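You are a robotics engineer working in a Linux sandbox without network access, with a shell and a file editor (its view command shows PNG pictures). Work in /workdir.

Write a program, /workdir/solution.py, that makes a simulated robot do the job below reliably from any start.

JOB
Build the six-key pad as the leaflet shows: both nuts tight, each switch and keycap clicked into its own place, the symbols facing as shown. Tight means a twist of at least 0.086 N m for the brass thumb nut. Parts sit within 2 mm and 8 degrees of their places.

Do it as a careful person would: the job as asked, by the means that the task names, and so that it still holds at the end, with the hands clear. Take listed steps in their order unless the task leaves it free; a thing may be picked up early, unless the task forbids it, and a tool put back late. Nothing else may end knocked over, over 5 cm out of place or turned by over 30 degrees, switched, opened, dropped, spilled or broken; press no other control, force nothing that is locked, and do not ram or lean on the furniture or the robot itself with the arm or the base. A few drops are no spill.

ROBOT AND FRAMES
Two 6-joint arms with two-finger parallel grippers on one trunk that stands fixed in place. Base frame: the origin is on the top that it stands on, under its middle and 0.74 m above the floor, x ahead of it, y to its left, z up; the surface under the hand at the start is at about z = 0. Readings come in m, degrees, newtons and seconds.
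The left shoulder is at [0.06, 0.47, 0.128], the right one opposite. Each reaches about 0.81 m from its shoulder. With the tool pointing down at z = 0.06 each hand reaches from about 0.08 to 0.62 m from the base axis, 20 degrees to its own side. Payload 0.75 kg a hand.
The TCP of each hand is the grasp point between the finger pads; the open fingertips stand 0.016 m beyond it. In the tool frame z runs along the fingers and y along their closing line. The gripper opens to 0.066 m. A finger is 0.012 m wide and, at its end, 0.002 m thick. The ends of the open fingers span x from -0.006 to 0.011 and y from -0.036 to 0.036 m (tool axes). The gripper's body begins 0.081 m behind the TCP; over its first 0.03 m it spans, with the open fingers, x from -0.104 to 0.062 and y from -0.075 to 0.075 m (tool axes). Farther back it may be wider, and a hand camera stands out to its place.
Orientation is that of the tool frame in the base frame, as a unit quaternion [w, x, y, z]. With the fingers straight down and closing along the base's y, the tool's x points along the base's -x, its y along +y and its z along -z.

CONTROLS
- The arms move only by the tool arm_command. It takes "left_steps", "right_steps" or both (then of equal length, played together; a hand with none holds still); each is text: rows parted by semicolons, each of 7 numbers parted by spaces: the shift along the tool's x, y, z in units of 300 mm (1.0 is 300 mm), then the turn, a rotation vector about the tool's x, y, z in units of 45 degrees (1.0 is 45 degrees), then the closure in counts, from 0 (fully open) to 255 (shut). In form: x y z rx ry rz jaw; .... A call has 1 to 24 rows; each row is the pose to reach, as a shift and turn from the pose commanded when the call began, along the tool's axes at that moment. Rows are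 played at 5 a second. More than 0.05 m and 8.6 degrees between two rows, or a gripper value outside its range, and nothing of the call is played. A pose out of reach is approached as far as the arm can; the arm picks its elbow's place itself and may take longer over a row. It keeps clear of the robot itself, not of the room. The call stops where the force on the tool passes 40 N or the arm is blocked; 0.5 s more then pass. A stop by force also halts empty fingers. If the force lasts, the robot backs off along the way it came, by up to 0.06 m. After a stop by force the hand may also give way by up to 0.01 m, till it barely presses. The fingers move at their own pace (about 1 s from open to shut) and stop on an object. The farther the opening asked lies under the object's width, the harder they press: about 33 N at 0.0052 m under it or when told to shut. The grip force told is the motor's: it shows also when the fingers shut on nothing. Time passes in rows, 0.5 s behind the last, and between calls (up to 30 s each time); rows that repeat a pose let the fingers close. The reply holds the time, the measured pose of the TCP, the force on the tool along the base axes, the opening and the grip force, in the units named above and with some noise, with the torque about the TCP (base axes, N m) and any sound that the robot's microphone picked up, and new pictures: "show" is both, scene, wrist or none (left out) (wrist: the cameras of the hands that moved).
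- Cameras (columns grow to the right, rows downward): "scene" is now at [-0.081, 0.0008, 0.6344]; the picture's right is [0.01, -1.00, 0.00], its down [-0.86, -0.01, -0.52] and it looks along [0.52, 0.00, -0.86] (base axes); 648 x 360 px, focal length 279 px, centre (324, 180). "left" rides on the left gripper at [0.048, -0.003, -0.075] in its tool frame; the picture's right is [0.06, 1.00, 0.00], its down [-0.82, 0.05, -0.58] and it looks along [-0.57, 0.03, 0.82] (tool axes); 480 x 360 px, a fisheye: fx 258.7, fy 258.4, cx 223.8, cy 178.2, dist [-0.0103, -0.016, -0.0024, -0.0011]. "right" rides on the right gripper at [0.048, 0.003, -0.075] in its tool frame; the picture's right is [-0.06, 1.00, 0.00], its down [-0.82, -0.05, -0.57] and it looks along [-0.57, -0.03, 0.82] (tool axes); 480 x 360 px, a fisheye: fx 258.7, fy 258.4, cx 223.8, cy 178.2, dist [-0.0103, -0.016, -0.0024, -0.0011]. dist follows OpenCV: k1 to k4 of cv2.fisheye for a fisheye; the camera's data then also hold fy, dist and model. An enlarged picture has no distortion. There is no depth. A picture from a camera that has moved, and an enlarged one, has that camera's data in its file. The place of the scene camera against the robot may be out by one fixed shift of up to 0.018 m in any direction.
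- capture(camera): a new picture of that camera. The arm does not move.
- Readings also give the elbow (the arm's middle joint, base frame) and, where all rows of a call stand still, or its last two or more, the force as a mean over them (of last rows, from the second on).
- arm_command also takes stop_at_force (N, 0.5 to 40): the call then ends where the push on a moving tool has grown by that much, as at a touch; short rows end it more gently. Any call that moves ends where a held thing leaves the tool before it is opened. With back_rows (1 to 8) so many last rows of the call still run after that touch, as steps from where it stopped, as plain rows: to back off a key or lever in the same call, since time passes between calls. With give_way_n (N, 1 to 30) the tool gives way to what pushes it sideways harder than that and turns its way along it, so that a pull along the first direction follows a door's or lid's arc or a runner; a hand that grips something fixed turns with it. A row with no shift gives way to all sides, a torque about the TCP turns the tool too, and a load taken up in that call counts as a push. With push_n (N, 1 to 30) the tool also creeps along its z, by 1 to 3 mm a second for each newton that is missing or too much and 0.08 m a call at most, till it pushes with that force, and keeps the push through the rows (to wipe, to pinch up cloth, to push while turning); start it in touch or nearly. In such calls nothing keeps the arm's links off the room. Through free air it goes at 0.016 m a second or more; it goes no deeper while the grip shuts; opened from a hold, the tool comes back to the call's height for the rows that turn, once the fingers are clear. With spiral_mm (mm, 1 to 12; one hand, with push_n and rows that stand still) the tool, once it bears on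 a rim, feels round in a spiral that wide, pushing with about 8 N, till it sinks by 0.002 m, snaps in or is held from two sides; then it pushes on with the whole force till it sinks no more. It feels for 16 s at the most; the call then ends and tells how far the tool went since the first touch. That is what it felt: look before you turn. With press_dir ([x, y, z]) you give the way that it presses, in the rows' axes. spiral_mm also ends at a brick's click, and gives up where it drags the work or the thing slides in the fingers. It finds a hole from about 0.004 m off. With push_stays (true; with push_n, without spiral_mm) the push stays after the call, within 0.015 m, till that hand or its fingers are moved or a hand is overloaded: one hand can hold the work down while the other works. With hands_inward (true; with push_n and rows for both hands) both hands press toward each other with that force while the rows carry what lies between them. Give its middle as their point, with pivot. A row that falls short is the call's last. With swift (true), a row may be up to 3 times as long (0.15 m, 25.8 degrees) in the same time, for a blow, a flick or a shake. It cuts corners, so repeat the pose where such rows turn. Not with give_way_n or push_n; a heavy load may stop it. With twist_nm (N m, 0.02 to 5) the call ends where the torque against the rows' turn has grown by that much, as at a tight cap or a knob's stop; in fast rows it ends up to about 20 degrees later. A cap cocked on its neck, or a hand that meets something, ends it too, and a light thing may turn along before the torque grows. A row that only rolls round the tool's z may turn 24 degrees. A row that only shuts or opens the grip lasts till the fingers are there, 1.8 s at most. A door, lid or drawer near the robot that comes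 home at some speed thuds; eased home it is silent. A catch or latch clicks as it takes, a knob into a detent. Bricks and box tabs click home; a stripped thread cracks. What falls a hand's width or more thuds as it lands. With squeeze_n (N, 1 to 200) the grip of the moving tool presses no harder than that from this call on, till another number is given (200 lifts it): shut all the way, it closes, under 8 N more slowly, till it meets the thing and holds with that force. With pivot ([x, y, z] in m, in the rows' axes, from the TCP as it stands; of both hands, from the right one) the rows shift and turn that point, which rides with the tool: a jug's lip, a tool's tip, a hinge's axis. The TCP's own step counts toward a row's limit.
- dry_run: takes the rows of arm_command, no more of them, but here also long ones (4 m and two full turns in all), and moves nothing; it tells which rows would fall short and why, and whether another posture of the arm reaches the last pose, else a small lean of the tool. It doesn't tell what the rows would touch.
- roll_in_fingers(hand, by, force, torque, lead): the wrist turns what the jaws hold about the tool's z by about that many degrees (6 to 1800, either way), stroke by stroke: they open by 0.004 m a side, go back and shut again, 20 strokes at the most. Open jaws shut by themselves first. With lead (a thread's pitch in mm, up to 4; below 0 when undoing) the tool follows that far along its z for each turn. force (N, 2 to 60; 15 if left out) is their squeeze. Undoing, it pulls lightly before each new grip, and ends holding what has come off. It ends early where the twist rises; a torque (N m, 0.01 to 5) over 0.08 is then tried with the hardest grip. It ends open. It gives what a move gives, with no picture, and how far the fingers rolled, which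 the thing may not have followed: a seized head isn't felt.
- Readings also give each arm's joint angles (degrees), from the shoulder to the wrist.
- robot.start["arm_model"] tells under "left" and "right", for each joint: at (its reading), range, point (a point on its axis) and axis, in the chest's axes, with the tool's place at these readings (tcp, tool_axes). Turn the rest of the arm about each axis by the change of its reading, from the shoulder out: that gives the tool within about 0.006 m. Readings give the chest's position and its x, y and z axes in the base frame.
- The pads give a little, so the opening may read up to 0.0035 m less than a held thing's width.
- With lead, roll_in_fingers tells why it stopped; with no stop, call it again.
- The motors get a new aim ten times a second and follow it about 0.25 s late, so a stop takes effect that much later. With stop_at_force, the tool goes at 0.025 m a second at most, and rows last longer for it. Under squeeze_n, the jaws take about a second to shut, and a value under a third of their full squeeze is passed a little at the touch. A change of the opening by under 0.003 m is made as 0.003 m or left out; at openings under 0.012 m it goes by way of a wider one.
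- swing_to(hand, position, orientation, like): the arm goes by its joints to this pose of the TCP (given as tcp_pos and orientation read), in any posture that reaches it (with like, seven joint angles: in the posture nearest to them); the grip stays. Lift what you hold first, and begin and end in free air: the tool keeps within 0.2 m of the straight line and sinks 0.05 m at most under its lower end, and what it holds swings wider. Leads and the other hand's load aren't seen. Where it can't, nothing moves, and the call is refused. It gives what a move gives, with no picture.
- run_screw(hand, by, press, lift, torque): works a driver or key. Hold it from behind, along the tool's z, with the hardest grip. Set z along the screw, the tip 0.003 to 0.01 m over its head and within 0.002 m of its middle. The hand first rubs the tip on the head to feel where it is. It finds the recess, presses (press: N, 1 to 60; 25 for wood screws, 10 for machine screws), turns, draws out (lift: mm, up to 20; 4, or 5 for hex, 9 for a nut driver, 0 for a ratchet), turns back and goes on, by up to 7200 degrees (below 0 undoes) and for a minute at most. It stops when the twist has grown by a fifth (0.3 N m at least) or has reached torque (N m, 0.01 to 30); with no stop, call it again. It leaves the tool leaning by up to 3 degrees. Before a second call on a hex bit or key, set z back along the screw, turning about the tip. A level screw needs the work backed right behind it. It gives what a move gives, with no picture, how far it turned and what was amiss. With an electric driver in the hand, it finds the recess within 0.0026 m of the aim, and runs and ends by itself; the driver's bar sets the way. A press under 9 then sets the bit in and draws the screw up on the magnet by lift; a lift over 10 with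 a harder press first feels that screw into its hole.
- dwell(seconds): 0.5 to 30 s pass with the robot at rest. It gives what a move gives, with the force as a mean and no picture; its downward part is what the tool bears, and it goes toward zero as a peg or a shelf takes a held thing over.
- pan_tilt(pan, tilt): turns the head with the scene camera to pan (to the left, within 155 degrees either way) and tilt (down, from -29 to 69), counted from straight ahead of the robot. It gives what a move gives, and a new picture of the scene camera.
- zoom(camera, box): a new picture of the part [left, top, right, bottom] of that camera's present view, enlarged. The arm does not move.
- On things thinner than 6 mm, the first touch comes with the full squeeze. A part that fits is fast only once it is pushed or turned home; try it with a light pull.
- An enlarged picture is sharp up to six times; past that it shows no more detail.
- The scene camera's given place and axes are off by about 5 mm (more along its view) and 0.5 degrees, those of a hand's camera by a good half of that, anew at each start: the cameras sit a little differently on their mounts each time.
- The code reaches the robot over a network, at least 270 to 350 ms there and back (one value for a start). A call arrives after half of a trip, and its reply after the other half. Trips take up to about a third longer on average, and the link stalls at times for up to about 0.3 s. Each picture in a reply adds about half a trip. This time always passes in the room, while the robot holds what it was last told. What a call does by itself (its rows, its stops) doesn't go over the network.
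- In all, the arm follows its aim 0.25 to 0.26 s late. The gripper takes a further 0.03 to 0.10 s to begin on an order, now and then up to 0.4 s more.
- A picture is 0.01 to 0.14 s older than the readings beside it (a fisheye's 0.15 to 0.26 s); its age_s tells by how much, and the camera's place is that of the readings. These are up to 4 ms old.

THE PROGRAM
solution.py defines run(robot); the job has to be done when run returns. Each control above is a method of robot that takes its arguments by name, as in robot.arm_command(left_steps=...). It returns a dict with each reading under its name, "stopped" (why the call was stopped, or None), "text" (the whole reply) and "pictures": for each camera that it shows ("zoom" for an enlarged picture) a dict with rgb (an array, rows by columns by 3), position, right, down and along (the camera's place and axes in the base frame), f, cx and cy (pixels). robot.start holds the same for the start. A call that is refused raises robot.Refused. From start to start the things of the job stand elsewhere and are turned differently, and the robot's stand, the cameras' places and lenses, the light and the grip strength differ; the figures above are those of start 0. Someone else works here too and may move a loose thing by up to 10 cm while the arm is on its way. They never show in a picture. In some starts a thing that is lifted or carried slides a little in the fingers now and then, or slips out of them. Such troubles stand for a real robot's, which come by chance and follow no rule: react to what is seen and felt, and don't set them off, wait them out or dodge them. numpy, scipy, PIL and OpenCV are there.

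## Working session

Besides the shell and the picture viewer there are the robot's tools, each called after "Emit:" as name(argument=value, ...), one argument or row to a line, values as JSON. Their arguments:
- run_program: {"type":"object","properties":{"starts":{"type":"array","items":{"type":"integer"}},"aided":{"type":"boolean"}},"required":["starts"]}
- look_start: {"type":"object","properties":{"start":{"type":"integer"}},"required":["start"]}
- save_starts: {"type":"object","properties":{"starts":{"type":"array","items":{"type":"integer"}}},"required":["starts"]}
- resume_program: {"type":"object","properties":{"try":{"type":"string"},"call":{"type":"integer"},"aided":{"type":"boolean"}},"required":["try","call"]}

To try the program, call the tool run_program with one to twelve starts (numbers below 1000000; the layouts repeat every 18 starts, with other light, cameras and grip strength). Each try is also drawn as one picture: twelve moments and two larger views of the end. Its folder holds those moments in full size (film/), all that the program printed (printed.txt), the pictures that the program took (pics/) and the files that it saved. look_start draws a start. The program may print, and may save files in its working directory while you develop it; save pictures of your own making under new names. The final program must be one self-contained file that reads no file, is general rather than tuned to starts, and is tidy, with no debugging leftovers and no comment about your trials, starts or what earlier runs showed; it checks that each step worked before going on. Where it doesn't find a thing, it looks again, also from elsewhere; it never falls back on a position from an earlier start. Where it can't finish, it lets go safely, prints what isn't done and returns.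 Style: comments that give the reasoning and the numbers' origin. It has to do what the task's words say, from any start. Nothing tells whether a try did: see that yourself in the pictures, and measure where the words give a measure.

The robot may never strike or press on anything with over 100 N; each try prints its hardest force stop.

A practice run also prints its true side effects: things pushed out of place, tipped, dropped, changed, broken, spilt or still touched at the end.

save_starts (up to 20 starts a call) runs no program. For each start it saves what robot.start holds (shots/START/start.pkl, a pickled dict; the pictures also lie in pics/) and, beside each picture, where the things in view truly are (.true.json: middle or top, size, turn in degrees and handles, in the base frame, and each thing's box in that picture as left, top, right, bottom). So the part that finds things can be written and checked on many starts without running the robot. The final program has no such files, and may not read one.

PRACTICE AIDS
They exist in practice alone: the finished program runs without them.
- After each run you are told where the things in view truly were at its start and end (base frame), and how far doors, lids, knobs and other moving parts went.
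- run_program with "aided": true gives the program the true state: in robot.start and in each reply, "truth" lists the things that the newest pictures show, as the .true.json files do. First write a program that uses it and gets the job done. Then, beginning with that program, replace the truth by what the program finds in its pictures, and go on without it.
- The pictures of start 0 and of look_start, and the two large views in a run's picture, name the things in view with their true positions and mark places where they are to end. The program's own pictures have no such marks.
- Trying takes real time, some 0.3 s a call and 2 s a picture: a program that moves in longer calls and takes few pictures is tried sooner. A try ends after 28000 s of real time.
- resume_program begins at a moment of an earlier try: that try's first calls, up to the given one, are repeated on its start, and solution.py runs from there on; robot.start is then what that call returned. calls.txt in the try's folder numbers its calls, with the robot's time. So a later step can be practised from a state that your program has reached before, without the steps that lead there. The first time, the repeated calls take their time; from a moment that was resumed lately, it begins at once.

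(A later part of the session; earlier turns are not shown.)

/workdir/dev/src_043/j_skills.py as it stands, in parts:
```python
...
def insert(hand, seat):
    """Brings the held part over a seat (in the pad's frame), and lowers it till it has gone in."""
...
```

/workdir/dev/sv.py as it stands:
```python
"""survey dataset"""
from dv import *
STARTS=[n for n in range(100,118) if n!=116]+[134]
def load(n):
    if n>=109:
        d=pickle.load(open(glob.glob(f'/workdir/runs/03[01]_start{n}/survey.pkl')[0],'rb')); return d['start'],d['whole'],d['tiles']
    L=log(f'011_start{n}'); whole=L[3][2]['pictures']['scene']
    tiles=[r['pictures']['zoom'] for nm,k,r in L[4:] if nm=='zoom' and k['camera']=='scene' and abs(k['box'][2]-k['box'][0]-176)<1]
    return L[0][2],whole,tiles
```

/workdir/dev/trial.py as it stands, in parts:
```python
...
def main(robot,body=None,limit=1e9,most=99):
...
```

```bash
cd /workdir; ls runs/042_start133/pics | head -20 | tr '\n' ' '; cat runs/042_start133/printed.txt | head; python - <<'EOF'
import cv2,numpy as np
ims=[]
for f in ('000_scene','000_left','000_right'):
    im=cv2.imread(f'/workdir/runs/042_start133/pics/{f}.png').astype(np.float32)
    print(f,np.percentile(im,[0.1,1,50,99,99.9]),im.std())
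    g=cv2.GaussianBlur(im,(0,0),1.5); lo,hi=np.percentile(g,[.5,99.5]); ims.append(((g-lo)/(hi-lo+1e-6)*255).clip(0,255).astype(np.uint8))
cv2.imwrite('/workdir/pics/m.png',np.concatenate(ims,1))
EOF
```

```text
000_left.json 000_left.png 000_right.json 000_right.png 000_scene.json 000_scene.png 001_scene.json 001_scene.png 007_scene.json 007_scene.png 008_zoom.json 008_zoom.png 009_zoom.json 009_zoom.png 010_zoom.json 010_zoom.png 011_zoom.json 011_zoom.png 012_zoom.json 012_zoom.png 11s Looking again: the scene camera shows no base.
18s Looking again: the scene camera shows no base.
27s Looking again: the scene camera shows no base.
27s Giving up: the cameras do not show the work.
27s Not fitted: circuit board, switch plate, left thumb nut, right thumb nut, red switch, yellow switch, blue switch, brown switch, green switch, purple s
sim 27 s, real 46 s, cpu 8 s, calls 34
000_scene [13. 14. 19. 23. 24.] 1.885598
000_left [ 0.  0. 17. 20. 20.] 2.5698617
000_right [ 0.  0. 13. 17. 19.] 2.427265
```

View /workdir/pics/m.png

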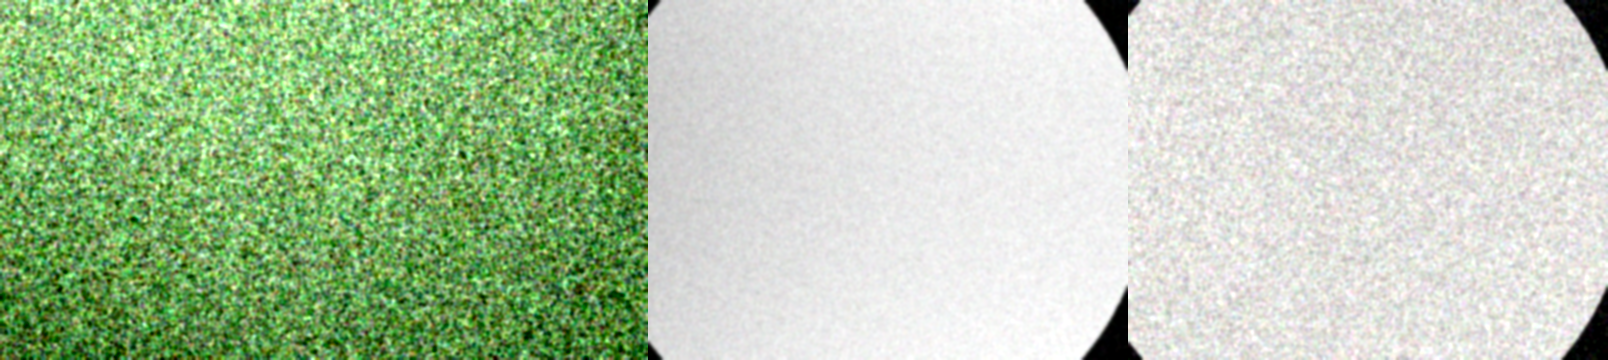

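```bash
cd /workdir; cat > solution.py <<'EOF'
import sys
sys.path.insert(0,'/workdir/dev')
def run(robot):
    import trial
    trial.main(robot,limit=4600,most=20)
EOF
cd dev; OMP_NUM_THREADS=1 timeout 500 python mock.py 104; cd ..; cp -r src dev/src_044
```

```text
left 4 right 8 done 104 sim 1708 s, real 65 s, cpu 65 s, calls 1179
```

Emit:
run_program(
  starts=[200,201,202,203,204,205,206,207,208,209,210,211],
  aided=true,
)

```text
start 200: the program ran to its end; ended at 2410 s after 1567 calls; force stops 0; side effects: none; picture: runs/044_start200/film.png
truly, at the start (base frame, m): keypad base middle [0.247, 0.011, 0.016], turned 89.0 degrees; keypad circuit board middle [0.37, 0.26, 0.015], turned -87.0 degrees; switch plate middle [0.286, -0.201, 0.003], turned -70.0 degrees; brass thumb nut middle [0.111, -0.059, 0.006], turned 51.0 degrees; brass thumb nut middle [0.437, 0.181, 0.006], turned -150.0 degrees; red key switch middle [0.289, 0.147, 0.008], turned 81.0 degrees; yellow key switch middle [0.386, 0.111, 0.008], turned -95.0 degrees; blue key switch middle [0.153, -0.028, 0.008], turned 13.0 degrees; brown key switch middle [0.413, 0.044, 0.008], turned -81.0 degrees; green key switch middle [0.438, 0.272, 0.008], turned -149.0 degrees; purple key switch middle [0.18, 0.146, 0.008], turned 174.0 degrees; white keycap middle [0.069, -0.099, 0.006], turned -162.0 degrees; teal keycap middle [0.342, 0.0, 0.006], turned -73.0 degrees; grey keycap middle [0.136, -0.313, 0.006], turned -126.0 degrees; orange keycap middle [0.159, 0.107, 0.006], turned 69.0 degrees; black keycap middle [0.412, -0.286, 0.006], turned 6.0 degrees
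truly, at the end (base frame, m): keypad base middle [0.246, 0.01, 0.016], turned 88.0 degrees; keypad circuit board middle [0.236, 0.01, 0.021], turned 88.0 degrees; switch plate middle [0.245, 0.01, 0.023], turned 88.0 degrees; brass thumb nut middle [0.249, 0.085, 0.032], turned -155.0 degrees; brass thumb nut middle [0.243, -0.065, 0.032], turned -45.0 degrees; red key switch middle [0.244, -0.038, 0.027], turned 88.0 degrees; yellow key switch middle [0.244, -0.019, 0.027], turned 88.0 degrees; blue key switch middle [0.245, 0.0, 0.027], turned -92.0 degrees; brown key switch middle [0.246, 0.019, 0.027], turned -2.0 degrees; green key switch middle [0.246, 0.038, 0.027], turned 88.0 degrees; purple key switch middle [0.247, 0.057, 0.027], turned 88.0 degrees; white keycap middle [0.244, -0.038, 0.037], turned 88.0 degrees; teal keycap middle [0.244, -0.019, 0.037], turned 88.0 degrees; grey keycap middle [0.245, 0.0, 0.037], turned 88.0 degrees; orange keycap middle [0.246, 0.019, 0.037], turned 88.0 degrees; black keycap middle [0.246, 0.038, 0.037], turned 88.0 degrees
2409s The pad is built.
sim 2409 s, real 3162 s, cpu 247 s, calls 1566

start 201: the program ran to its end; ended at 2347 s after 1534 calls; force stops 0; side effects: none; picture: runs/044_start201/film.png
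truly, at the start (base frame, m): keypad base middle [0.258, -0.043, 0.016], turned -87.0 degrees; keypad circuit board middle [0.428, 0.202, 0.004], turned -74.0 degrees; switch plate middle [0.366, -0.273, 0.017], turned -99.0 degrees; brass thumb nut middle [0.368, 0.032, 0.006], turned -26.0 degrees; brass thumb nut middle [0.147, -0.058, 0.006], turned -70.0 degrees; red key switch middle [0.101, 0.086, 0.008], turned -51.0 degrees; yellow key switch middle [0.291, 0.297, 0.008], turned 61.0 degrees; blue key switch middle [0.165, -0.149, 0.008], turned -128.0 degrees; brown key switch middle [0.177, 0.332, 0.008], turned -108.0 degrees; green key switch middle [0.09, 0.138, 0.008], turned 26.0 degrees; purple key switch middle [0.429, -0.052, 0.008], turned 106.0 degrees; white keycap middle [0.404, -0.099, 0.006], turned 12.0 degrees; teal keycap middle [0.129, -0.353, 0.006], turned -56.0 degrees; grey keycap middle [0.298, -0.342, 0.006], turned 158.0 degrees; orange keycap middle [0.301, -0.207, 0.006], turned -108.0 degrees; black keycap middle [0.175, -0.009, 0.006], turned 133.0 degrees
truly, at the end (base frame, m): keypad base middle [0.258, -0.041, 0.016], turned -86.0 degrees; keypad circuit board middle [0.267, -0.04, 0.021], turned -86.0 degrees; switch plate middle [0.258, -0.041, 0.023], turned -86.0 degrees; brass thumb nut middle [0.254, 0.034, 0.032], turned 111.0 degrees; brass thumb nut middle [0.263, -0.116, 0.032], turned 50.0 degrees; yellow key switch middle [0.256, -0.013, 0.027], turned 94.0 degrees; blue key switch middle [0.257, -0.032, 0.027], turned -86.0 degrees; brown key switch middle [0.259, -0.051, 0.027], turned 94.0 degrees; purple key switch middle [0.261, -0.089, 0.027], turned 94.0 degrees; white keycap middle [0.255,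 0.006, 0.037], turned -86.0 degrees; teal keycap middle [0.256, -0.013, 0.037], turned -86.0 degrees; grey keycap middle [0.257, -0.032, 0.037], turned -86.0 degrees; orange keycap middle [0.259, -0.051, 0.037], turned -86.0 degrees; black keycap middle [0.26, -0.07, 0.037], turned 94.0 degrees; pink keycap middle [0.261, -0.089, 0.037], turned -86.0 degrees; leaflet middle [0.595, -0.14, 0.133], turned -85.0 degrees
176s The circuit board: stopped in row 1 (left hand): the held thing left the tool; the commanded pose is now the measured one.
2346s The pad is built.
sim 2346 s, real 3077 s, cpu 221 s, calls 1533

start 202: the program ran to its end; ended at 1857 s after 1194 calls; force stops 0; side effects: none; picture: runs/044_start202/film.png
truly, at the start (base frame, m): keypad base middle [0.145, -0.07, 0.016], turned -84.0 degrees; keypad circuit board middle [0.367, 0.205, 0.016], turned -90.0 degrees; switch plate middle [0.295, -0.283, 0.003], turned -91.0 degrees; brass thumb nut middle [0.273, -0.014, 0.006], turned -109.0 degrees; brass thumb nut middle [0.325, 0.061, 0.006], turned -45.0 degrees; red key switch middle [0.067, 0.182, 0.008], turned -17.0 degrees; yellow key switch middle [0.136, 0.131, 0.008], turned -140.0 degrees; blue key switch middle [0.13, 0.083, 0.008], turned 107.0 degrees; brown key switch middle [0.125, 0.293, 0.008], turned 137.0 degrees; green key switch middle [0.439, 0.126, 0.008], turned -42.0 degrees; purple key switch middle [0.205, 0.295, 0.008], turned 146.0 degrees; white keycap middle [0.319, -0.415, 0.006], turned 166.0 degrees; teal keycap middle [0.229, -0.202, 0.006], turned 166.0 degrees; grey keycap middle [0.039, -0.273, 0.006], turned 150.0 degrees; orange keycap middle [0.242, -0.329, 0.006], turned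 -53.0 degrees; black keycap middle [0.414, -0.141, 0.006], turned 118.0 degrees
truly, at the end (base frame, m): keypad base middle [0.145, -0.072, 0.016], turned -84.0 degrees; keypad circuit board middle [0.156, -0.071, 0.022], turned -85.0 degrees; switch plate middle [0.145, -0.072, 0.024], turned -84.0 degrees; brass thumb nut middle [0.153, -0.147, 0.034], turned -24.0 degrees; brass thumb nut middle [0.137, 0.002, 0.031], turned -106.0 degrees; red key switch middle [0.141, -0.025, 0.03], turned -174.0 degrees; yellow key switch middle [0.136, 0.131, 0.008], turned -140.0 degrees; blue key switch middle [0.13, 0.083, 0.008], turned 107.0 degrees; brown key switch middle [0.125, 0.293, 0.008], turned 137.0 degrees; green key switch middle [0.439, 0.126, 0.008], turned -42.0 degrees; purple key switch middle [0.205, 0.295, 0.008], turned 146.0 degrees; white keycap middle [0.319, -0.415, 0.006], turned 166.0 degrees; teal keycap middle [0.229, -0.202, 0.006], turned 166.0 degrees; grey keycap middle [0.039, -0.273, 0.006], turned 150.0 degrees; orange keycap middle [0.242, -0.329, 0.006], turned -53.0 degrees; black keycap middle [0.414, -0.141, 0.006], turned 118.0 degrees
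1198s The red switch: it is not home.
1288s The red switch: it is not home.
1390s The red switch: it is not home.
1511s The red switch: it does not show at its seat.
1619s The red switch: it is not home.
1724s The red switch: it is not home.
1838s The red switch: it is not home.
1849s Giving up: the red switch cannot be fitted.
1849s Not fitted: red switch, yellow switch, blue switch, brown switch, green switch, purple switch, white keycap, teal keycap, grey keycap, orange keycap, 
sim 1849 s, real 2612 s, cpu 174 s, calls 1193

start 203: the program ran to its end; ended at 2527 s after 1652 calls; force stops 0; side effects: none; picture: runs/044_start203/film.png
truly, at the start (base frame, m): keypad base middle [0.193, -0.103, 0.016], turned 78.0 degrees; keypad circuit board middle [0.305, 0.072, 0.014], turned -88.0 degrees; switch plate middle [0.27, -0.358, 0.01], turned -95.0 degrees; brass thumb nut middle [0.365, -0.364, 0.006], turned -49.0 degrees; brass thumb nut middle [0.393, -0.114, 0.006], turned 65.0 degrees; red key switch middle [0.044, -0.064, 0.008], turned -175.0 degrees; yellow key switch middle [0.125, 0.254, 0.008], turned 11.0 degrees; blue key switch middle [0.247, 0.26, 0.008], turned -157.0 degrees; brown key switch middle [0.09, 0.08, 0.008], turned -118.0 degrees; green key switch middle [0.398, 0.127, 0.008], turned -128.0 degrees; purple key switch middle [0.401, 0.029, 0.008], turned -90.0 degrees; white keycap middle [0.034, -0.144, 0.006], turned -179.0 degrees; teal keycap middle [0.089, 0.013, 0.006], turned -73.0 degrees; grey keycap middle [0.254, -0.231, 0.006], turned -100.0 degrees; orange keycap middle [0.077, -0.156, 0.006], turned -31.0 degrees; black keycap middle [0.354, -0.085, 0.006], turned -163.0 degrees
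truly, at the end (base frame, m): keypad base middle [0.194, -0.103, 0.016], turned 79.0 degrees; keypad circuit board middle [0.184, -0.102, 0.021], turned 79.0 degrees; switch plate middle [0.194, -0.103, 0.023], turned 79.0 degrees; brass thumb nut middle [0.208, -0.029, 0.032], turned 167.0 degrees; brass thumb nut middle [0.179, -0.176, 0.032], turned -121.0 degrees; red key switch middle [0.184, -0.15, 0.027], turned -101.0 degrees; yellow key switch middle [0.188, -0.131, 0.027], turned 79.0 degrees; blue key switch middle [0.192, -0.113, 0.027], turned -101.0 degrees; brown key switch middle [0.195, -0.094, 0.027], turned -101.0 degrees; green key switch middle [0.199, -0.075, 0.027], turned 169.0 degrees; purple key switch middle [0.203, -0.057, 0.027], turned -101.0 degrees; white keycap middle [0.184, -0.15, 0.037], turned 79.0 degrees; teal keycap middle [0.188, -0.131, 0.037], turned 79.0 degrees; grey keycap middle [0.192, -0.113, 0.037], turned 79.0 degrees; orange keycap middle [0.195, -0.094, 0.037], turned -11.0 degrees; black keycap middle [0.199, -0.075, 0.037], turned -101.0 degrees
2526s The pad is built.
sim 2526 s, real 3166 s, cpu 238 s, calls 1651

start 204: the program ran to its end; ended at 2334 s after 1540 calls; force stops 0; side effects: none; picture: runs/044_start204/film.png
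truly, at the start (base frame, m): keypad base middle [0.312, 0.134, 0.016], turned 14.0 degrees; keypad circuit board middle [0.36, 0.318, 0.016], turned -90.0 degrees; switch plate middle [0.315, -0.192, 0.003], turned -87.0 degrees; brass thumb nut middle [0.247, 0.026, 0.006], turned -158.0 degrees; brass thumb nut middle [0.119, 0.175, 0.006], turned -67.0 degrees; red key switch middle [0.252, -0.098, 0.008], turned 130.0 degrees; yellow key switch middle [0.109, 0.317, 0.008], turned -101.0 degrees; blue key switch middle [0.451, 0.159, 0.008], turned 37.0 degrees; brown key switch middle [0.414, 0.004, 0.008], turned -58.0 degrees; green key switch middle [0.051, 0.107, 0.008], turned -139.0 degrees; purple key switch middle [0.163, 0.3, 0.008], turned -128.0 degrees; white keycap middle [0.178, 0.053, 0.006], turned -162.0 degrees; teal keycap middle [0.259, -0.143, 0.006], turned -127.0 degrees; grey keycap middle [0.31, -0.008, 0.006], turned -22.0 degrees; orange keycap middle [0.138, -0.191, 0.006], turned 65.0 degrees; black keycap middle [0.197, 0.012, 0.006], turned -29.0 degrees
truly, at the end (base frame, m): keypad base middle [0.311, 0.134, 0.016], turned 14.0 degrees; keypad circuit board middle [0.309, 0.143, 0.021], turned 14.0 degrees; switch plate middle [0.311, 0.134, 0.023], turned 14.0 degrees; brass thumb nut middle [0.238, 0.116, 0.032], turned 4.0 degrees; brass thumb nut middle [0.384, 0.153, 0.032], turned 113.0 degrees; red key switch middle [0.265, 0.123, 0.027], turned 14.0 degrees; yellow key switch middle [0.283, 0.127, 0.027], turned -166.0 degrees; blue key switch middle [0.302, 0.132, 0.027], turned -166.0 degrees; brown key switch middle [0.32, 0.137, 0.027], turned 14.0 degrees; green key switch middle [0.339, 0.141, 0.027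], turned -166.0 degrees; purple key switch middle [0.357, 0.146, 0.027], turned -166.0 degrees; white keycap middle [0.265, 0.123, 0.037], turned 14.0 degrees; teal keycap middle [0.283, 0.127, 0.037], turned 14.0 degrees; grey keycap middle [0.302, 0.132, 0.037], turned 14.0 degrees; orange keycap middle [0.32, 0.137, 0.037], turned -166.0 degrees; black keycap middle [0.339, 0.141, 0.037], turned 14.0 degrees
2333s The pad is built.
sim 2333 s, real 2994 s, cpu 252 s, calls 1539

start 205: the program ran to its end; ended at 2429 s after 1642 calls; force stops 0; side effects: none; picture: runs/044_start205/film.png
truly, at the start (base frame, m): keypad base middle [0.203, -0.013, 0.016], turned 47.0 degrees; keypad circuit board middle [0.349, 0.221, 0.016], turned -85.0 degrees; switch plate middle [0.305, -0.286, 0.003], turned -73.0 degrees; brass thumb nut middle [0.367, -0.064, 0.006], turned -33.0 degrees; brass thumb nut middle [0.046, 0.131, 0.006], turned -114.0 degrees; red key switch middle [0.337, 0.019, 0.008], turned -83.0 degrees; yellow key switch middle [0.435, 0.215, 0.008], turned -20.0 degrees; blue key switch middle [0.372, 0.058, 0.008], turned -143.0 degrees; brown key switch middle [0.39, -0.011, 0.008], turned -86.0 degrees; green key switch middle [0.441, 0.1, 0.008], turned 99.0 degrees; purple key switch middle [0.186, 0.113, 0.008], turned -32.0 degrees; white keycap middle [0.413, -0.112, 0.006], turned -14.0 degrees; teal keycap middle [0.217, -0.138, 0.006], turned 93.0 degrees; grey keycap middle [0.101, -0.334, 0.006], turned -95.0 degrees; orange keycap middle [0.311, -0.434, 0.006], turned -66.0 degrees; black keycap middle [0.261, -0.156, 0.006], turned 17.0 degrees
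truly, at the end (base frame, m): keypad base middle [0.201, -0.012, 0.016], turned 48.0 degrees; keypad circuit board middle [0.195, -0.006, 0.021], turned 48.0 degrees; switch plate middle [0.202, -0.012, 0.023], turned 48.0 degrees; brass thumb nut middle [0.151, -0.068, 0.032], turned 132.0 degrees; brass thumb nut middle [0.252, 0.044, 0.032], turned 49.0 degrees; red key switch middle [0.17, -0.047, 0.027], turned -132.0 degrees; yellow key switch middle [0.183, -0.033, 0.027], turned 48.0 degrees; blue key switch middle [0.195, -0.019, 0.027], turned 48.0 degrees; brown key switch middle [0.208, -0.004, 0.027], turned -132.0 degrees; green key switch middle [0.221, 0.01, 0.027], turned 48.0 degrees; purple key switch middle [0.233, 0.024, 0.027], turned 48.0 degrees; white keycap middle [0.17, -0.047, 0.037], turned 48.0 degrees; teal keycap middle [0.183, -0.033, 0.037], turned 48.0 degrees; grey keycap middle [0.195, -0.019, 0.037], turned 48.0 degrees; orange keycap middle [0.208, -0.004, 0.037], turned -42.0 degrees; black keycap middle [0.221, 0.01, 0.037], turned 48.0 degrees
200s The circuit board: stopped in row 4 (left hand): the held thing left the tool; the commanded pose is now the measured one.
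243s The circuit board: stopped in row 4 (left hand): the held thing left the tool; the commanded pose is now the measured one.
2428s The pad is built.
sim 2428 s, real 3099 s, cpu 248 s, calls 1641

start 206: the program ran to its end; ended at 2502 s after 1624 calls; force stops 0; side effects: none; picture: runs/044_start206/film.png
truly, at the start (base frame, m): keypad base middle [0.19, 0.08, 0.016], turned 20.0 degrees; keypad circuit board middle [0.358, 0.193, 0.016], turned -92.0 degrees; switch plate middle [0.316, -0.209, 0.003], turned -90.0 degrees; brass thumb nut middle [0.15, 0.294, 0.006], turned -166.0 degrees; brass thumb nut middle [0.147, -0.245, 0.006], turned -153.0 degrees; red key switch middle [0.31, -0.055, 0.008], turned 111.0 degrees; yellow key switch middle [0.16, 0.232, 0.008], turned 141.0 degrees; blue key switch middle [0.459, 0.29, 0.008], turned 165.0 degrees; brown key switch middle [0.271, -0.058, 0.008], turned 21.0 degrees; green key switch middle [0.438, 0.193, 0.008], turned 109.0 degrees; purple key switch middle [0.159, -0.018, 0.008], turned -170.0 degrees; white keycap middle [0.164, -0.121, 0.006], turned -19.0 degrees; teal keycap middle [0.258, -0.204, 0.006], turned -64.0 degrees; grey keycap middle [0.136, -0.058, 0.006], turned 83.0 degrees; orange keycap middle [0.423, -0.023, 0.006], turned 54.0 degrees; black keycap middle [0.265, -0.128, 0.006], turned -125.0 degrees
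truly, at the end (base frame, m): keypad base middle [0.189, 0.083, 0.016], turned 20.0 degrees; keypad circuit board middle [0.185, 0.091, 0.021], turned 20.0 degrees; switch plate middle [0.189, 0.083, 0.023], turned 20.0 degrees; brass thumb nut middle [0.26, 0.109, 0.032], turned -22.0 degrees; brass thumb nut middle [0.119, 0.057, 0.032], turned 40.0 degrees; red key switch middle [0.144, 0.066, 0.027], turned 20.0 degrees; yellow key switch middle [0.162, 0.073, 0.027], turned 20.0 degrees; blue key switch middle [0.18, 0.08, 0.027], turned 20.0 degrees; brown key switch middle [0.198, 0.086, 0.027], turned 20.0 degrees; green key switch middle [0.216, 0.093, 0.027], turned -160.0 degrees; white keycap middle [0.144, 0.066, 0.037], turned 20.0 degrees; teal keycap middle [0.162, 0.073, 0.037], turned 20.0 degrees; grey keycap middle [0.18, 0.08, 0.037], turned 20.0 degrees; orange keycap middle [0.198, 0.086, 0.037], turned 20.0 degrees; black keycap middle [0.216, 0.093, 0.037], turned 20.0 degrees; pink keycap middle [0.234, 0.099, 0.037], turned -69.0 degrees
1365s The blue switch: stopped in row 3 (left hand): the held thing left the tool; the commanded pose is now the measured one.
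2501s The pad is built.
sim 2501 s, real 3180 s, cpu 246 s, calls 1623

start 207: the program ran to its end; ended at 2693 s after 1826 calls; force stops 0; side effects: none; picture: runs/044_start207/film.png
truly, at the start (base frame, m): keypad base middle [0.273, 0.075, 0.016], turned -90.0 degrees; keypad circuit board middle [0.332, 0.358, 0.016], turned -84.0 degrees; switch plate middle [0.378, -0.169, 0.017], turned -90.0 degrees; brass thumb nut middle [0.173, 0.361, 0.006], turned -132.0 degrees; brass thumb nut middle [0.234, -0.163, 0.006], turned 49.0 degrees; red key switch middle [0.133, 0.119, 0.008], turned 160.0 degrees; yellow key switch middle [0.175, 0.151, 0.008], turned 61.0 degrees; blue key switch middle [0.423, 0.143, 0.008], turned 112.0 degrees; brown key switch middle [0.141, 0.198, 0.008], turned 156.0 degrees; green key switch middle [0.346, 0.171, 0.008], turned 172.0 degrees; purple key switch middle [0.097, 0.202, 0.008], turned 115.0 degrees; white keycap middle [0.193, -0.125, 0.006], turned 93.0 degrees; teal keycap middle [0.376, 0.032, 0.006], turned 149.0 degrees; grey keycap middle [0.163, -0.251, 0.006], turned 140.0 degrees; orange keycap middle [0.439, 0.043, 0.006], turned -175.0 degrees; black keycap middle [0.189, -0.074, 0.006], turned 109.0 degrees
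truly, at the end (base frame, m): keypad base middle [0.271, 0.079, 0.016], turned -91.0 degrees; keypad circuit board middle [0.28, 0.079, 0.021], turned -91.0 degrees; switch plate middle [0.271, 0.079, 0.023], turned -91.0 degrees; brass thumb nut middle [0.269, 0.004, 0.032], turned 21.0 degrees; brass thumb nut middle [0.273, 0.154, 0.032], turned -110.0 degrees; red key switch middle [0.272, 0.127, 0.027], turned 89.0 degrees; yellow key switch middle [0.272, 0.108, 0.027], turned 89.0 degrees; blue key switch middle [0.271, 0.089, 0.027], turned 89.0 degrees; brown key switch middle [0.271, 0.07, 0.027], turned 89.0 degrees; green key switch middle [0.271, 0.051, 0.027], turned 89.0 degrees; purple key switch middle [0.27, 0.032, 0.027], turned 179.0 degrees; white keycap middle [0.272, 0.127, 0.037], turned -91.0 degrees; teal keycap middle [0.272, 0.108, 0.037], turned -91.0 degrees; grey keycap middle [0.271, 0.089, 0.037], turned -91.0 degrees; orange keycap middle [0.271, 0.07, 0.037], turned 179.0 degrees; black keycap middle [0.271, 0.051, 0.037], turned 89.0 degrees
166s The circuit board: stopped in row 8 (left hand): the held thing left the tool; the commanded pose is now the measured one.
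1901s The purple switch: stopped in row 4 (left hand): the held thing left the tool; the commanded pose is now the measured one.
2692s The pad is built.
sim 2692 s, real 3439 s, cpu 287 s, calls 1825

start 208: the program ran to its end; ended at 2624 s after 1777 calls; force stops 0; side effects: none; picture: runs/044_start208/film.png
truly, at the start (base frame, m): keypad base middle [0.308, 0.095, 0.016], turned -90.0 degrees; keypad circuit board middle [0.367, 0.305, 0.016], turned -90.0 degrees; switch plate middle [0.402, -0.097, 0.003], turned -85.0 degrees; brass thumb nut middle [0.384, 0.106, 0.006], turned 49.0 degrees; brass thumb nut middle [0.419, 0.19, 0.006], turned -56.0 degrees; red key switch middle [0.119, 0.34, 0.008], turned 75.0 degrees; yellow key switch middle [0.305, 0.261, 0.008], turned -94.0 degrees; blue key switch middle [0.224, 0.023, 0.008], turned -158.0 degrees; brown key switch middle [0.101, 0.073, 0.008], turned 113.0 degrees; green key switch middle [0.039, 0.155, 0.008], turned -86.0 degrees; purple key switch middle [0.179, 0.414, 0.008], turned 82.0 degrees; white keycap middle [0.322, -0.048, 0.006], turned 170.0 degrees; teal keycap middle [0.269, -0.132, 0.006], turned 174.0 degrees; grey keycap middle [0.361, -0.284, 0.006], turned -32.0 degrees; orange keycap middle [0.042, -0.145, 0.006], turned 21.0 degrees; black keycap middle [0.178, -0.117, 0.006], turned -114.0 degrees
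truly, at the end (base frame, m): keypad base middle [0.307, 0.096, 0.016], turned -89.0 degrees; keypad circuit board middle [0.315, 0.096, 0.021], turned -89.0 degrees; switch plate middle [0.307, 0.096, 0.023], turned -89.0 degrees; brass thumb nut middle [0.306, 0.171, 0.032], turned 178.0 degrees; brass thumb nut middle [0.308, 0.021, 0.032], turned 97.0 degrees; yellow key switch middle [0.306, 0.124, 0.027], turned 91.0 degrees; blue key switch middle [0.306, 0.105, 0.027], turned 1.0 degrees; purple key switch middle [0.307, 0.048, 0.027], turned 91.0 degrees; white keycap middle [0.306, 0.144, 0.037], turned -90.0 degrees; teal keycap middle [0.306, 0.124, 0.037], turned -89.0 degrees; grey keycap middle [0.306, 0.105, 0.037], turned -89.0 degrees; orange keycap middle [0.307, 0.086, 0.037], turned 1.0 degrees; black keycap middle [0.307, 0.067, 0.037], turned -89.0 degrees; pink keycap middle [0.307, 0.048, 0.037], turned 1.0 degrees
2623s The pad is built.
sim 2623 s, real 3312 s, cpu 234 s, calls 1776

start 209: the program ran to its end; ended at 2590 s after 1616 calls; force stops 0; side effects: none; picture: runs/044_start209/film.png
truly, at the start (base frame, m): keypad base middle [0.295, 0.007, 0.016], turned -113.0 degrees; keypad circuit board middle [0.352, 0.29, 0.014], turned -97.0 degrees; switch plate middle [0.428, -0.2, 0.003], turned -102.0 degrees; brass thumb nut middle [0.428, -0.03, 0.006], turned 93.0 degrees; brass thumb nut middle [0.141, 0.179, 0.006], turned 35.0 degrees; red key switch middle [0.185, 0.335, 0.008], turned -174.0 degrees; yellow key switch middle [0.337, 0.166, 0.008], turned 180.0 degrees; blue key switch middle [0.124, 0.267, 0.008], turned -176.0 degrees; brown key switch middle [0.025, 0.252, 0.008],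 turned 135.0 degrees; green key switch middle [0.416, 0.119, 0.008], turned -100.0 degrees; purple key switch middle [0.154, 0.102, 0.008], turned -33.0 degrees; white keycap middle [0.184, -0.268, 0.006], turned 67.0 degrees; teal keycap middle [0.248, -0.272, 0.006], turned 32.0 degrees; grey keycap middle [0.165, -0.21, 0.006], turned -41.0 degrees; orange keycap middle [0.182, 0.026, 0.006], turned -13.0 degrees; black keycap middle [0.182, -0.123, 0.006], turned 119.0 degrees
truly, at the end (base frame, m): keypad base middle [0.293, 0.008, 0.016], turned -112.0 degrees; keypad circuit board middle [0.301, 0.004, 0.021], turned -112.0 degrees; switch plate middle [0.292, 0.008, 0.023], turned -111.0 degrees; brass thumb nut middle [0.265, -0.062, 0.032], turned -111.0 degrees; brass thumb nut middle [0.32, 0.077, 0.032], turned -155.0 degrees; red key switch middle [0.31, 0.052, 0.027], turned 158.0 degrees; yellow key switch middle [0.303, 0.034, 0.027], turned 69.0 degrees; blue key switch middle [0.296, 0.016, 0.027], turned 69.0 degrees; green key switch middle [0.282, -0.019, 0.027], turned -111.0 degrees; purple key switch middle [0.275, -0.037, 0.027], turned 69.0 degrees; white keycap middle [0.31, 0.052, 0.037], turned -112.0 degrees; teal keycap middle [0.303, 0.034, 0.037], turned -111.0 degrees; grey keycap middle [0.296, 0.016, 0.037], turned -112.0 degrees; orange keycap middle [0.289, -0.001, 0.037], turned -21.0 degrees; black keycap middle [0.282, -0.019, 0.037], turned 68.0 degrees; pink keycap middle [0.275, -0.037, 0.037], turned -112.0 degrees
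2589s The pad is built.
sim 2589 s, real 3175 s, cpu 229 s, calls 1615

start 210: the program ran to its end; ended at 2676 s after 1819 calls; force stops 0; side effects: none; picture: runs/044_start210/film.png
truly, at the start (base frame, m): keypad base middle [0.177, 0.006, 0.016], turned -175.0 degrees; keypad circuit board middle [0.366, 0.277, 0.016], turned -76.0 degrees; switch plate middle [0.36, -0.222, 0.017], turned -89.0 degrees; brass thumb nut middle [0.307, -0.022, 0.006], turned 119.0 degrees; brass thumb nut middle [0.147, 0.151, 0.006], turned 54.0 degrees; red key switch middle [0.133, 0.364, 0.008], turned -118.0 degrees; yellow key switch middle [0.119, 0.311, 0.008], turned 156.0 degrees; blue key switch middle [0.389, 0.091, 0.008], turned 24.0 degrees; brown key switch middle [0.23, 0.136, 0.008], turned 80.0 degrees; green key switch middle [0.152, 0.114, 0.008], turned 96.0 degrees; purple key switch middle [0.348, 0.13, 0.008], turned -68.0 degrees; white keycap middle [0.368, -0.085, 0.006], turned 38.0 degrees; teal keycap middle [0.201, -0.217, 0.006], turned -85.0 degrees; grey keycap middle [0.427, -0.066, 0.006], turned 117.0 degrees; orange keycap middle [0.144, -0.212, 0.006], turned -60.0 degrees; black keycap middle [0.162, -0.15, 0.006], turned -17.0 degrees
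truly, at the end (base frame, m): keypad base middle [0.178, 0.007, 0.016], turned -174.0 degrees; keypad circuit board middle [0.178, -0.002, 0.021], turned -174.0 degrees; switch plate middle [0.177, 0.007, 0.023], turned -174.0 degrees; brass thumb nut middle [0.103, -0.001, 0.032], turned 110.0 degrees; brass thumb nut middle [0.252, 0.016, 0.032], turned -122.0 degrees; red key switch middle [0.225, 0.012, 0.027], turned -174.0 degrees; yellow key switch middle [0.206, 0.01, 0.027], turned -174.0 degrees; blue key switch middle [0.187, 0.008, 0.027], turned -174.0 degrees; brown key switch middle [0.168, 0.006, 0.027], turned -174.0 degrees; green key switch middle [0.149, 0.004, 0.027], turned -174.0 degrees; purple key switch middle [0.13, 0.002, 0.027], turned -174.0 degrees; white keycap middle [0.225, 0.012, 0.037], turned -174.0 degrees; teal keycap middle [0.206, 0.01, 0.037], turned -174.0 degrees; grey keycap middle [0.187, 0.008, 0.037], turned -174.0 degrees; orange keycap middle [0.168, 0.006, 0.037], turned -84.0 degrees; black keycap middle [0.149, 0.004, 0.037], turned -173.0 degrees
2675s The pad is built.
sim 2675 s, real 3531 s, cpu 240 s, calls 1818

start 211: the program ran to its end; ended at 2496 s after 1587 calls; force stops 0; side effects: none; picture: runs/044_start211/film.png
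truly, at the start (base frame, m): keypad base middle [0.183, 0.006, 0.016], turned -120.0 degrees; keypad circuit board middle [0.335, 0.252, 0.016], turned -91.0 degrees; switch plate middle [0.308, -0.205, 0.017], turned -90.0 degrees; brass thumb nut middle [0.392, 0.152, 0.006], turned -130.0 degrees; brass thumb nut middle [0.048, 0.184, 0.006], turned -178.0 degrees; red key switch middle [0.379, 0.019, 0.008], turned -49.0 degrees; yellow key switch middle [0.303, 0.392, 0.008], turned 6.0 degrees; blue key switch middle [0.231, -0.126, 0.008], turned 50.0 degrees; brown key switch middle [0.361, 0.096, 0.008], turned 150.0 degrees; green key switch middle [0.264, 0.15, 0.008], turned -101.0 degrees; purple key switch middle [0.024, 0.221, 0.008], turned 154.0 degrees; white keycap middle [0.416, -0.191, 0.006], turned 74.0 degrees; teal keycap middle [0.196, -0.294, 0.006], turned 46.0 degrees; grey keycap middle [0.068, 0.094, 0.006], turned -164.0 degrees; orange keycap middle [0.141, -0.162, 0.006], turned -54.0 degrees; black keycap middle [0.324, -0.035, 0.006], turned 67.0 degrees
truly, at the end (base frame, m): keypad base middle [0.182, 0.005, 0.016], turned -119.0 degrees; keypad circuit board middle [0.189, 0.001, 0.021], turned -119.0 degrees; switch plate middle [0.182, 0.005, 0.023], turned -119.0 degrees; brass thumb nut middle [0.218, 0.071, 0.032], turned 61.0 degrees; brass thumb nut middle [0.146, -0.06, 0.032], turned -36.0 degrees; red key switch middle [0.205, 0.047, 0.027], turned -119.0 degrees; yellow key switch middle [0.196, 0.03, 0.027], turned 61.0 degrees; blue key switch middle [0.186, 0.013, 0.027], turned -119.0 degrees; brown key switch middle [0.177, -0.003, 0.027], turned -119.0 degrees; green key switch middle [0.168, -0.02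, 0.027], turned 61.0 degrees; purple key switch middle [0.159, -0.037, 0.027], turned 61.0 degrees; white keycap middle [0.205, 0.047, 0.037], turned -119.0 degrees; teal keycap middle [0.196, 0.03, 0.037], turned -119.0 degrees; grey keycap middle [0.186, 0.013, 0.037], turned -119.0 degrees; orange keycap middle [0.177, -0.003, 0.037], turned -29.0 degrees; black keycap middle [0.168, -0.02, 0.037], turned 61.0 degrees
2496s The pad is built.
sim 2496 s, real 3345 s, cpu 255 s, calls 1586
```

```bash
cd /workdir; awk '/===== circuit/{p=1} /===== red/{exit} p' runs/044_start202/trace.txt | grep -v "travel\|again\| cal \|pad ov\|held ov\|settle\|closed\|press (6" | sed 's/  */ /g; s/colour.*//; s/keypad //g' | cut -c1-230 | awk '/stroke/{n++; if (n%4) next} /seated (left|right) thumb/{m++; if (m%4) next} {print}' | head -90
```

```text
[ 96 152.3] ===== circuit board cpu 31
[ 96 152.3] grasp left seat 1.4 open 44 [-14. 0. -1.] 
[ 100 184.6] loose ov1 0.99/328 [-0.78 -0.31 1.32 0.48 -0.04 -0.01] at [358.6 210.19 14.22] tilt 0 
[ 100 184.6] grasp left seat 1.4 open 44 [-14. 0. -1.] 
[ 103 188.7] loose ov2 0.96/357 [-0.17 -0.25 0.16 0.14 -0.02 -0.02] at [358.35 210.36 14.38] tilt 0 
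[ 117 208.5] both [ 0.88 -1.39 23.78 0.27 0.23 -0.1 ] aside 1.76 h 24.11 F[-0.6, -1.7, 1.4] Tz-0.03 gap31.2
[ 121 213.2] both [-0.84 -0.84 14.8 0.32 0.17 -0.08] aside 1.26 h 15.07 F[0.8, -5.3, 0.1] Tz0.00 gap31.2
[ 131 225.9] both [ 0.3 -0.26 6.28 0.04 -0.07 -0.1 ] aside 0.50 h 6.37 F[0.0, -0.7, 1.3] Tz-0.01 gap31.2
[ 138 236.8] press (2, 5, 5) F[1.2, -3.7, 9.1] Tz0.03 gap31.2 [-0.21 0.35 -0.45]
[ 144 242.3] seated circuit board ov11 0.95/316 [-0.59 -0.13 -0.3 0.11 -0.36 -0.26] aside 0.79 h 0.19 [(' base', [0.145, -0.07, 0.016], -84.0, 0), ('board', [0.154, -0.069, 0.021], -84.0, 0), ('plate', [0.295, -0.283, 0.003], -91.
[ 156 250.7] survey missing [] base [149.43 -68.97 0. 0. 0. -83.26]
[ 156 250.7] ===== switch plate cpu 38
[ 156 250.7] grasp right seat 0.1 open 44 [0. 0. 1.2] 
[ 160 265.3] loose ov12 1.00/371 [ 3.76 1.54 -4.74 -0.03 -0.9 -0.44] at [ 301.05 -280.97 -0.81] tilt 0 
[ 160 265.3] grasp right seat 0.0 open 44 [0. 0. 1.2] 
[ 163 269.1] loose ov13 1.00/409 [ 0.19 0.02 -0.25 0.1 -0.03 -0.02] at [ 301.07 -281.16 -1.06] tilt 0 
[ 177 288.6] both [-0.26 -2.16 22.06 -0.89 0.09 -0.08] aside 2.29 h 22.30 F[-0.2, 1.0, 1.3] Tz0.00 gap31.6
[ 181 293.1] both [-0.56 -0.24 13.93 -0.26 -0.15 -0.09] aside 0.68 h 14.17 F[0.1, -0.3, 1.1] Tz-0.01 gap31.6
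[ 189 303.1] both [-0.07 0.52 5.26 -0.14 -0.09 0.07] aside 0.62 h 5.40 F[-0.5, 0.9, 1.8] Tz-0.02 gap31.6
[ 194 311.5] press (2, 5, 5) F[0.4, 0.5, 9.8] Tz0.05 gap31.6 [-0.21 -0.24 -0.35]
[ 200 317.0] seated switch plate ov22 1.00/379 [ 0.02 -0.23 0.35 -0.04 -1.07 0.05] aside 0.29 h 1.76 [(' base', [0.145, -0.071, 0.016], -84.0, 0), ('board', [0.156, -0.069, 0.022], -85.0, 1), ('plate', [0.145, -0.071, 0.024], -84.
[ 211 323.4] survey missing [] base [149.55 -69.47 0. 0. 0. -83.04]
[ 211 323.4] ===== left thumb nut cpu 44
[ 211 323.4] grasp left seat 0.0 open 30 [-1.7 2.94 4. ] 
[ 215 340.4] loose ov23 0.83/219 [ 0.47 0.97 0.2 0.09 -0.28 -0.48] at [327.75 65.7 0.21] tilt 0 
[ 215 340.4] grasp left seat 0.0 open 30 [-1.7 2.94 4. ] 
[ 218 346.1] loose ov24 0.83/263 [ 0.16 0.15 0.02 -0.14 -0.07 0.2 ] at [327.9 65.85 0.23] tilt 0 
[ 237 369.9] roll range (-165, 165, np.float64(37.24610310629214))
[ 242 380.7] both [ 0.12 -1.11 17.04 -0.2 -0.31 0.32] aside 1.15 h 17.09 F[-0.1, -0.2, 2.3] Tz-0.03 gap15.6
[ 246 385.3] both [-0.22 0.28 10.08 0.12 -0.11 0.28] aside 0.39 h 10.10 F[0.0, -0.3, 1.7] Tz0.02 gap15.6
[ 254 397.6] press (3, 6, 6) F[-0.9, -0.3, 8.2] Tz0.01 gap15.6 [-0.34 0.3 -0.49]
[ 257 398.9] both [-0.22 -0.04 3.62 0.11 -0.06 -0.41] aside 0.26 h 3.64 F[-0.9, 0.4, 8.0] Tz0.03 gap15.6
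[ 257 398.9] roll range (-165, 165, np.float64(-165.4000038433279))
[ 302 476.6] LAYERS ov39 0.91/174 [-0.64 2.06 -0.67]
[ 305 480.7] loose ov40 1.00/410 [ 0.04 -0.06 0.72 -0.2 -0.9 0.02] at [149.13 -69.09 21.32] tilt 1 
[ 317 495.0] LAYERS ov42 0.75/165 [-0.08 1.61 -0.66]
[ 343 526.3] LAYERS ov44 0.84/166 [ 0.63 1.18 -0.61]
[ 346 530.3] loose ov45 1.00/413 [-0.16 0.03 0.51 -0.32 -0.84 -0.07] at [149.93 -67.96 21.11] tilt 1 
[ 354 539.5] LAYERS ov47 0.94/158 [ 0.31 1.11 -0.74]
[ 380 571.4] LAYERS ov49 0.83/170 [ 0.02 1.26 -0.72]
[ 383 575.4] loose ov50 1.00/405 [ 0.1 -0.12 0.67 -0.08 -0.85 0. ] at [149.86 -68.66 21.27] tilt 1 
[ 393 587.1] LAYERS ov52 0.79/163 [-0.18 2.13 -0.67]
[ 419 618.4] LAYERS ov54 0.84/167 [ 0.74 1.02 -0.7 ]
[ 422 622.4] loose ov55 1.00/403 [-0.29 0.16 0.72 -0.05 -0.74 -0.01] at [150.23 -67.62 21.32] tilt 1 
[ 430 631.6] LAYERS ov57 0.92/158 [ 0.38 1.12 -0.7 ]
[ 453 661.5] ===== left thumb nut cpu 63
[ 453 661.5] grasp left seat 0.0 open 30 [-3.4 0. 4. ] 
[ 458 675.7] loose ov58 0.79/218 [ 0.11 0.22 0.22 -0.18 0.44 -0.24] at [140.41 6.07 28.23] tilt 0 
[ 458 675.7] grasp left seat 0.0 open 30 [-3.4 0. 4. ] 
[ 462 681.7] loose ov60 0.79/265 [ 0.02 0.14 -0.16 -0.3 -0.23 -0.2 ] at [140.55 6.06 28.07] tilt 0 
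[ 465 686.5] roll range (-165, 165, np.float64(7.599992479160278))
[ 475 700.8] seated left thumb nut ov62 0.74/268 [-0.05 0.04 1.99 0.56 -0.41 -0.36] aside 0.11 h 2.08 
[ 480 712.8] stroke 330 15 0.06 False spin 165 F[0.5, -4.3, 12.3] Tz0.04 gap15.6
[ 541 838.2] seated left thumb nut ov70 0.77/262 [ 0.16 -0.11 -0.43 0.18 -0.41 -0.4 ] aside 0.24 h -0.38 
[ 551 868.4] * arm_command ['stopped in row 12 (left hand): the torque grew by the amount asked']
[ 551 868.4] stroke 330 5 0.06 True spin 136 F[1.2, 1.2, 0.7] Tz-0.08 gap15.6
[ 566 890.8] * arm_command ['stopped in row 6 (left hand): the torque grew by the amount asked']
[ 582 903.1] survey missing [] base [149.48 -67.98 0. 0. 0. -83.12]
[ 582 903.1] ===== right thumb nut cpu 74
[ 582 903.1] grasp right seat 0.0 open 30 [-1.7 -2.94 4. ] 
[ 586 918.8] loose ov73 0.86/219 [ 1.02 -1.68 -0.42 -0.13 0.03 -0.39] at [276.88 -12.31 -0.45] tilt 0 
[ 586 918.8] grasp right seat 0.0 open 30 [-1.7 -2.94 4. ] 
[ 589 923.5] loose ov74 0.83/272 [-0.22 0.23 -0.15 0.28 0.3 -0.14] at [276.68 -12.06 -0.6 ] tilt 0 
[ 597 933.9] roll range (-165, 165, np.float64(5.796582031026674))
[ 602 944.5] both [ 0.16 1.02 16.28 0.57 0.11 0.45] aside 1.08 h 16.34 F[-0.8, 0.6, 2.7] Tz0.03 gap15.6
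[ 606 948.9] both [-0.94 0.4 10.29 -0.04 0.06 0.04] aside 1.02 h 10.30 F[-0.2, 0.7, 2.0] Tz0.05 gap15.6
[ 612 958.5] press (3, 6, 6) F[1.5, 2.3, 1.9] Tz-0.04 gap15.6 [ 0.24 -0.28 -0.8 ]
[ 615 959.8] both [ 0.45 -0.33 3.11 1.31 1.11 -0.3 ] aside 0.60 h 3.32 F[1.1, 2.5, 1.7] Tz-0.01 gap15.6
[ 615 959.8] roll range (-165, 165, np.float64(-164.49999844759685))
[ 650 1031.4] * arm_command ['stopped in row 6 (right hand): the torque grew by the amount asked']
[ 650 1031.4] stroke 330 5 0.06 True spin 23 F[-0.6, 1.6, 1.1] Tz-0.16 gap15.6
[ 658 1039.8] seated right thumb nut ov87 0.71/264 [ 0. 0.22 0.76 -0.06 0.46 0.39] aside 0.25 h 0.80 
[ 667 1055.1] * arm_command ['stopped in row 10 (right hand): the torque grew by the amount asked']
[ 684 1073.2] survey missing [] base [149.64 -69.15 0. 0. 0. -83.3 ]
```

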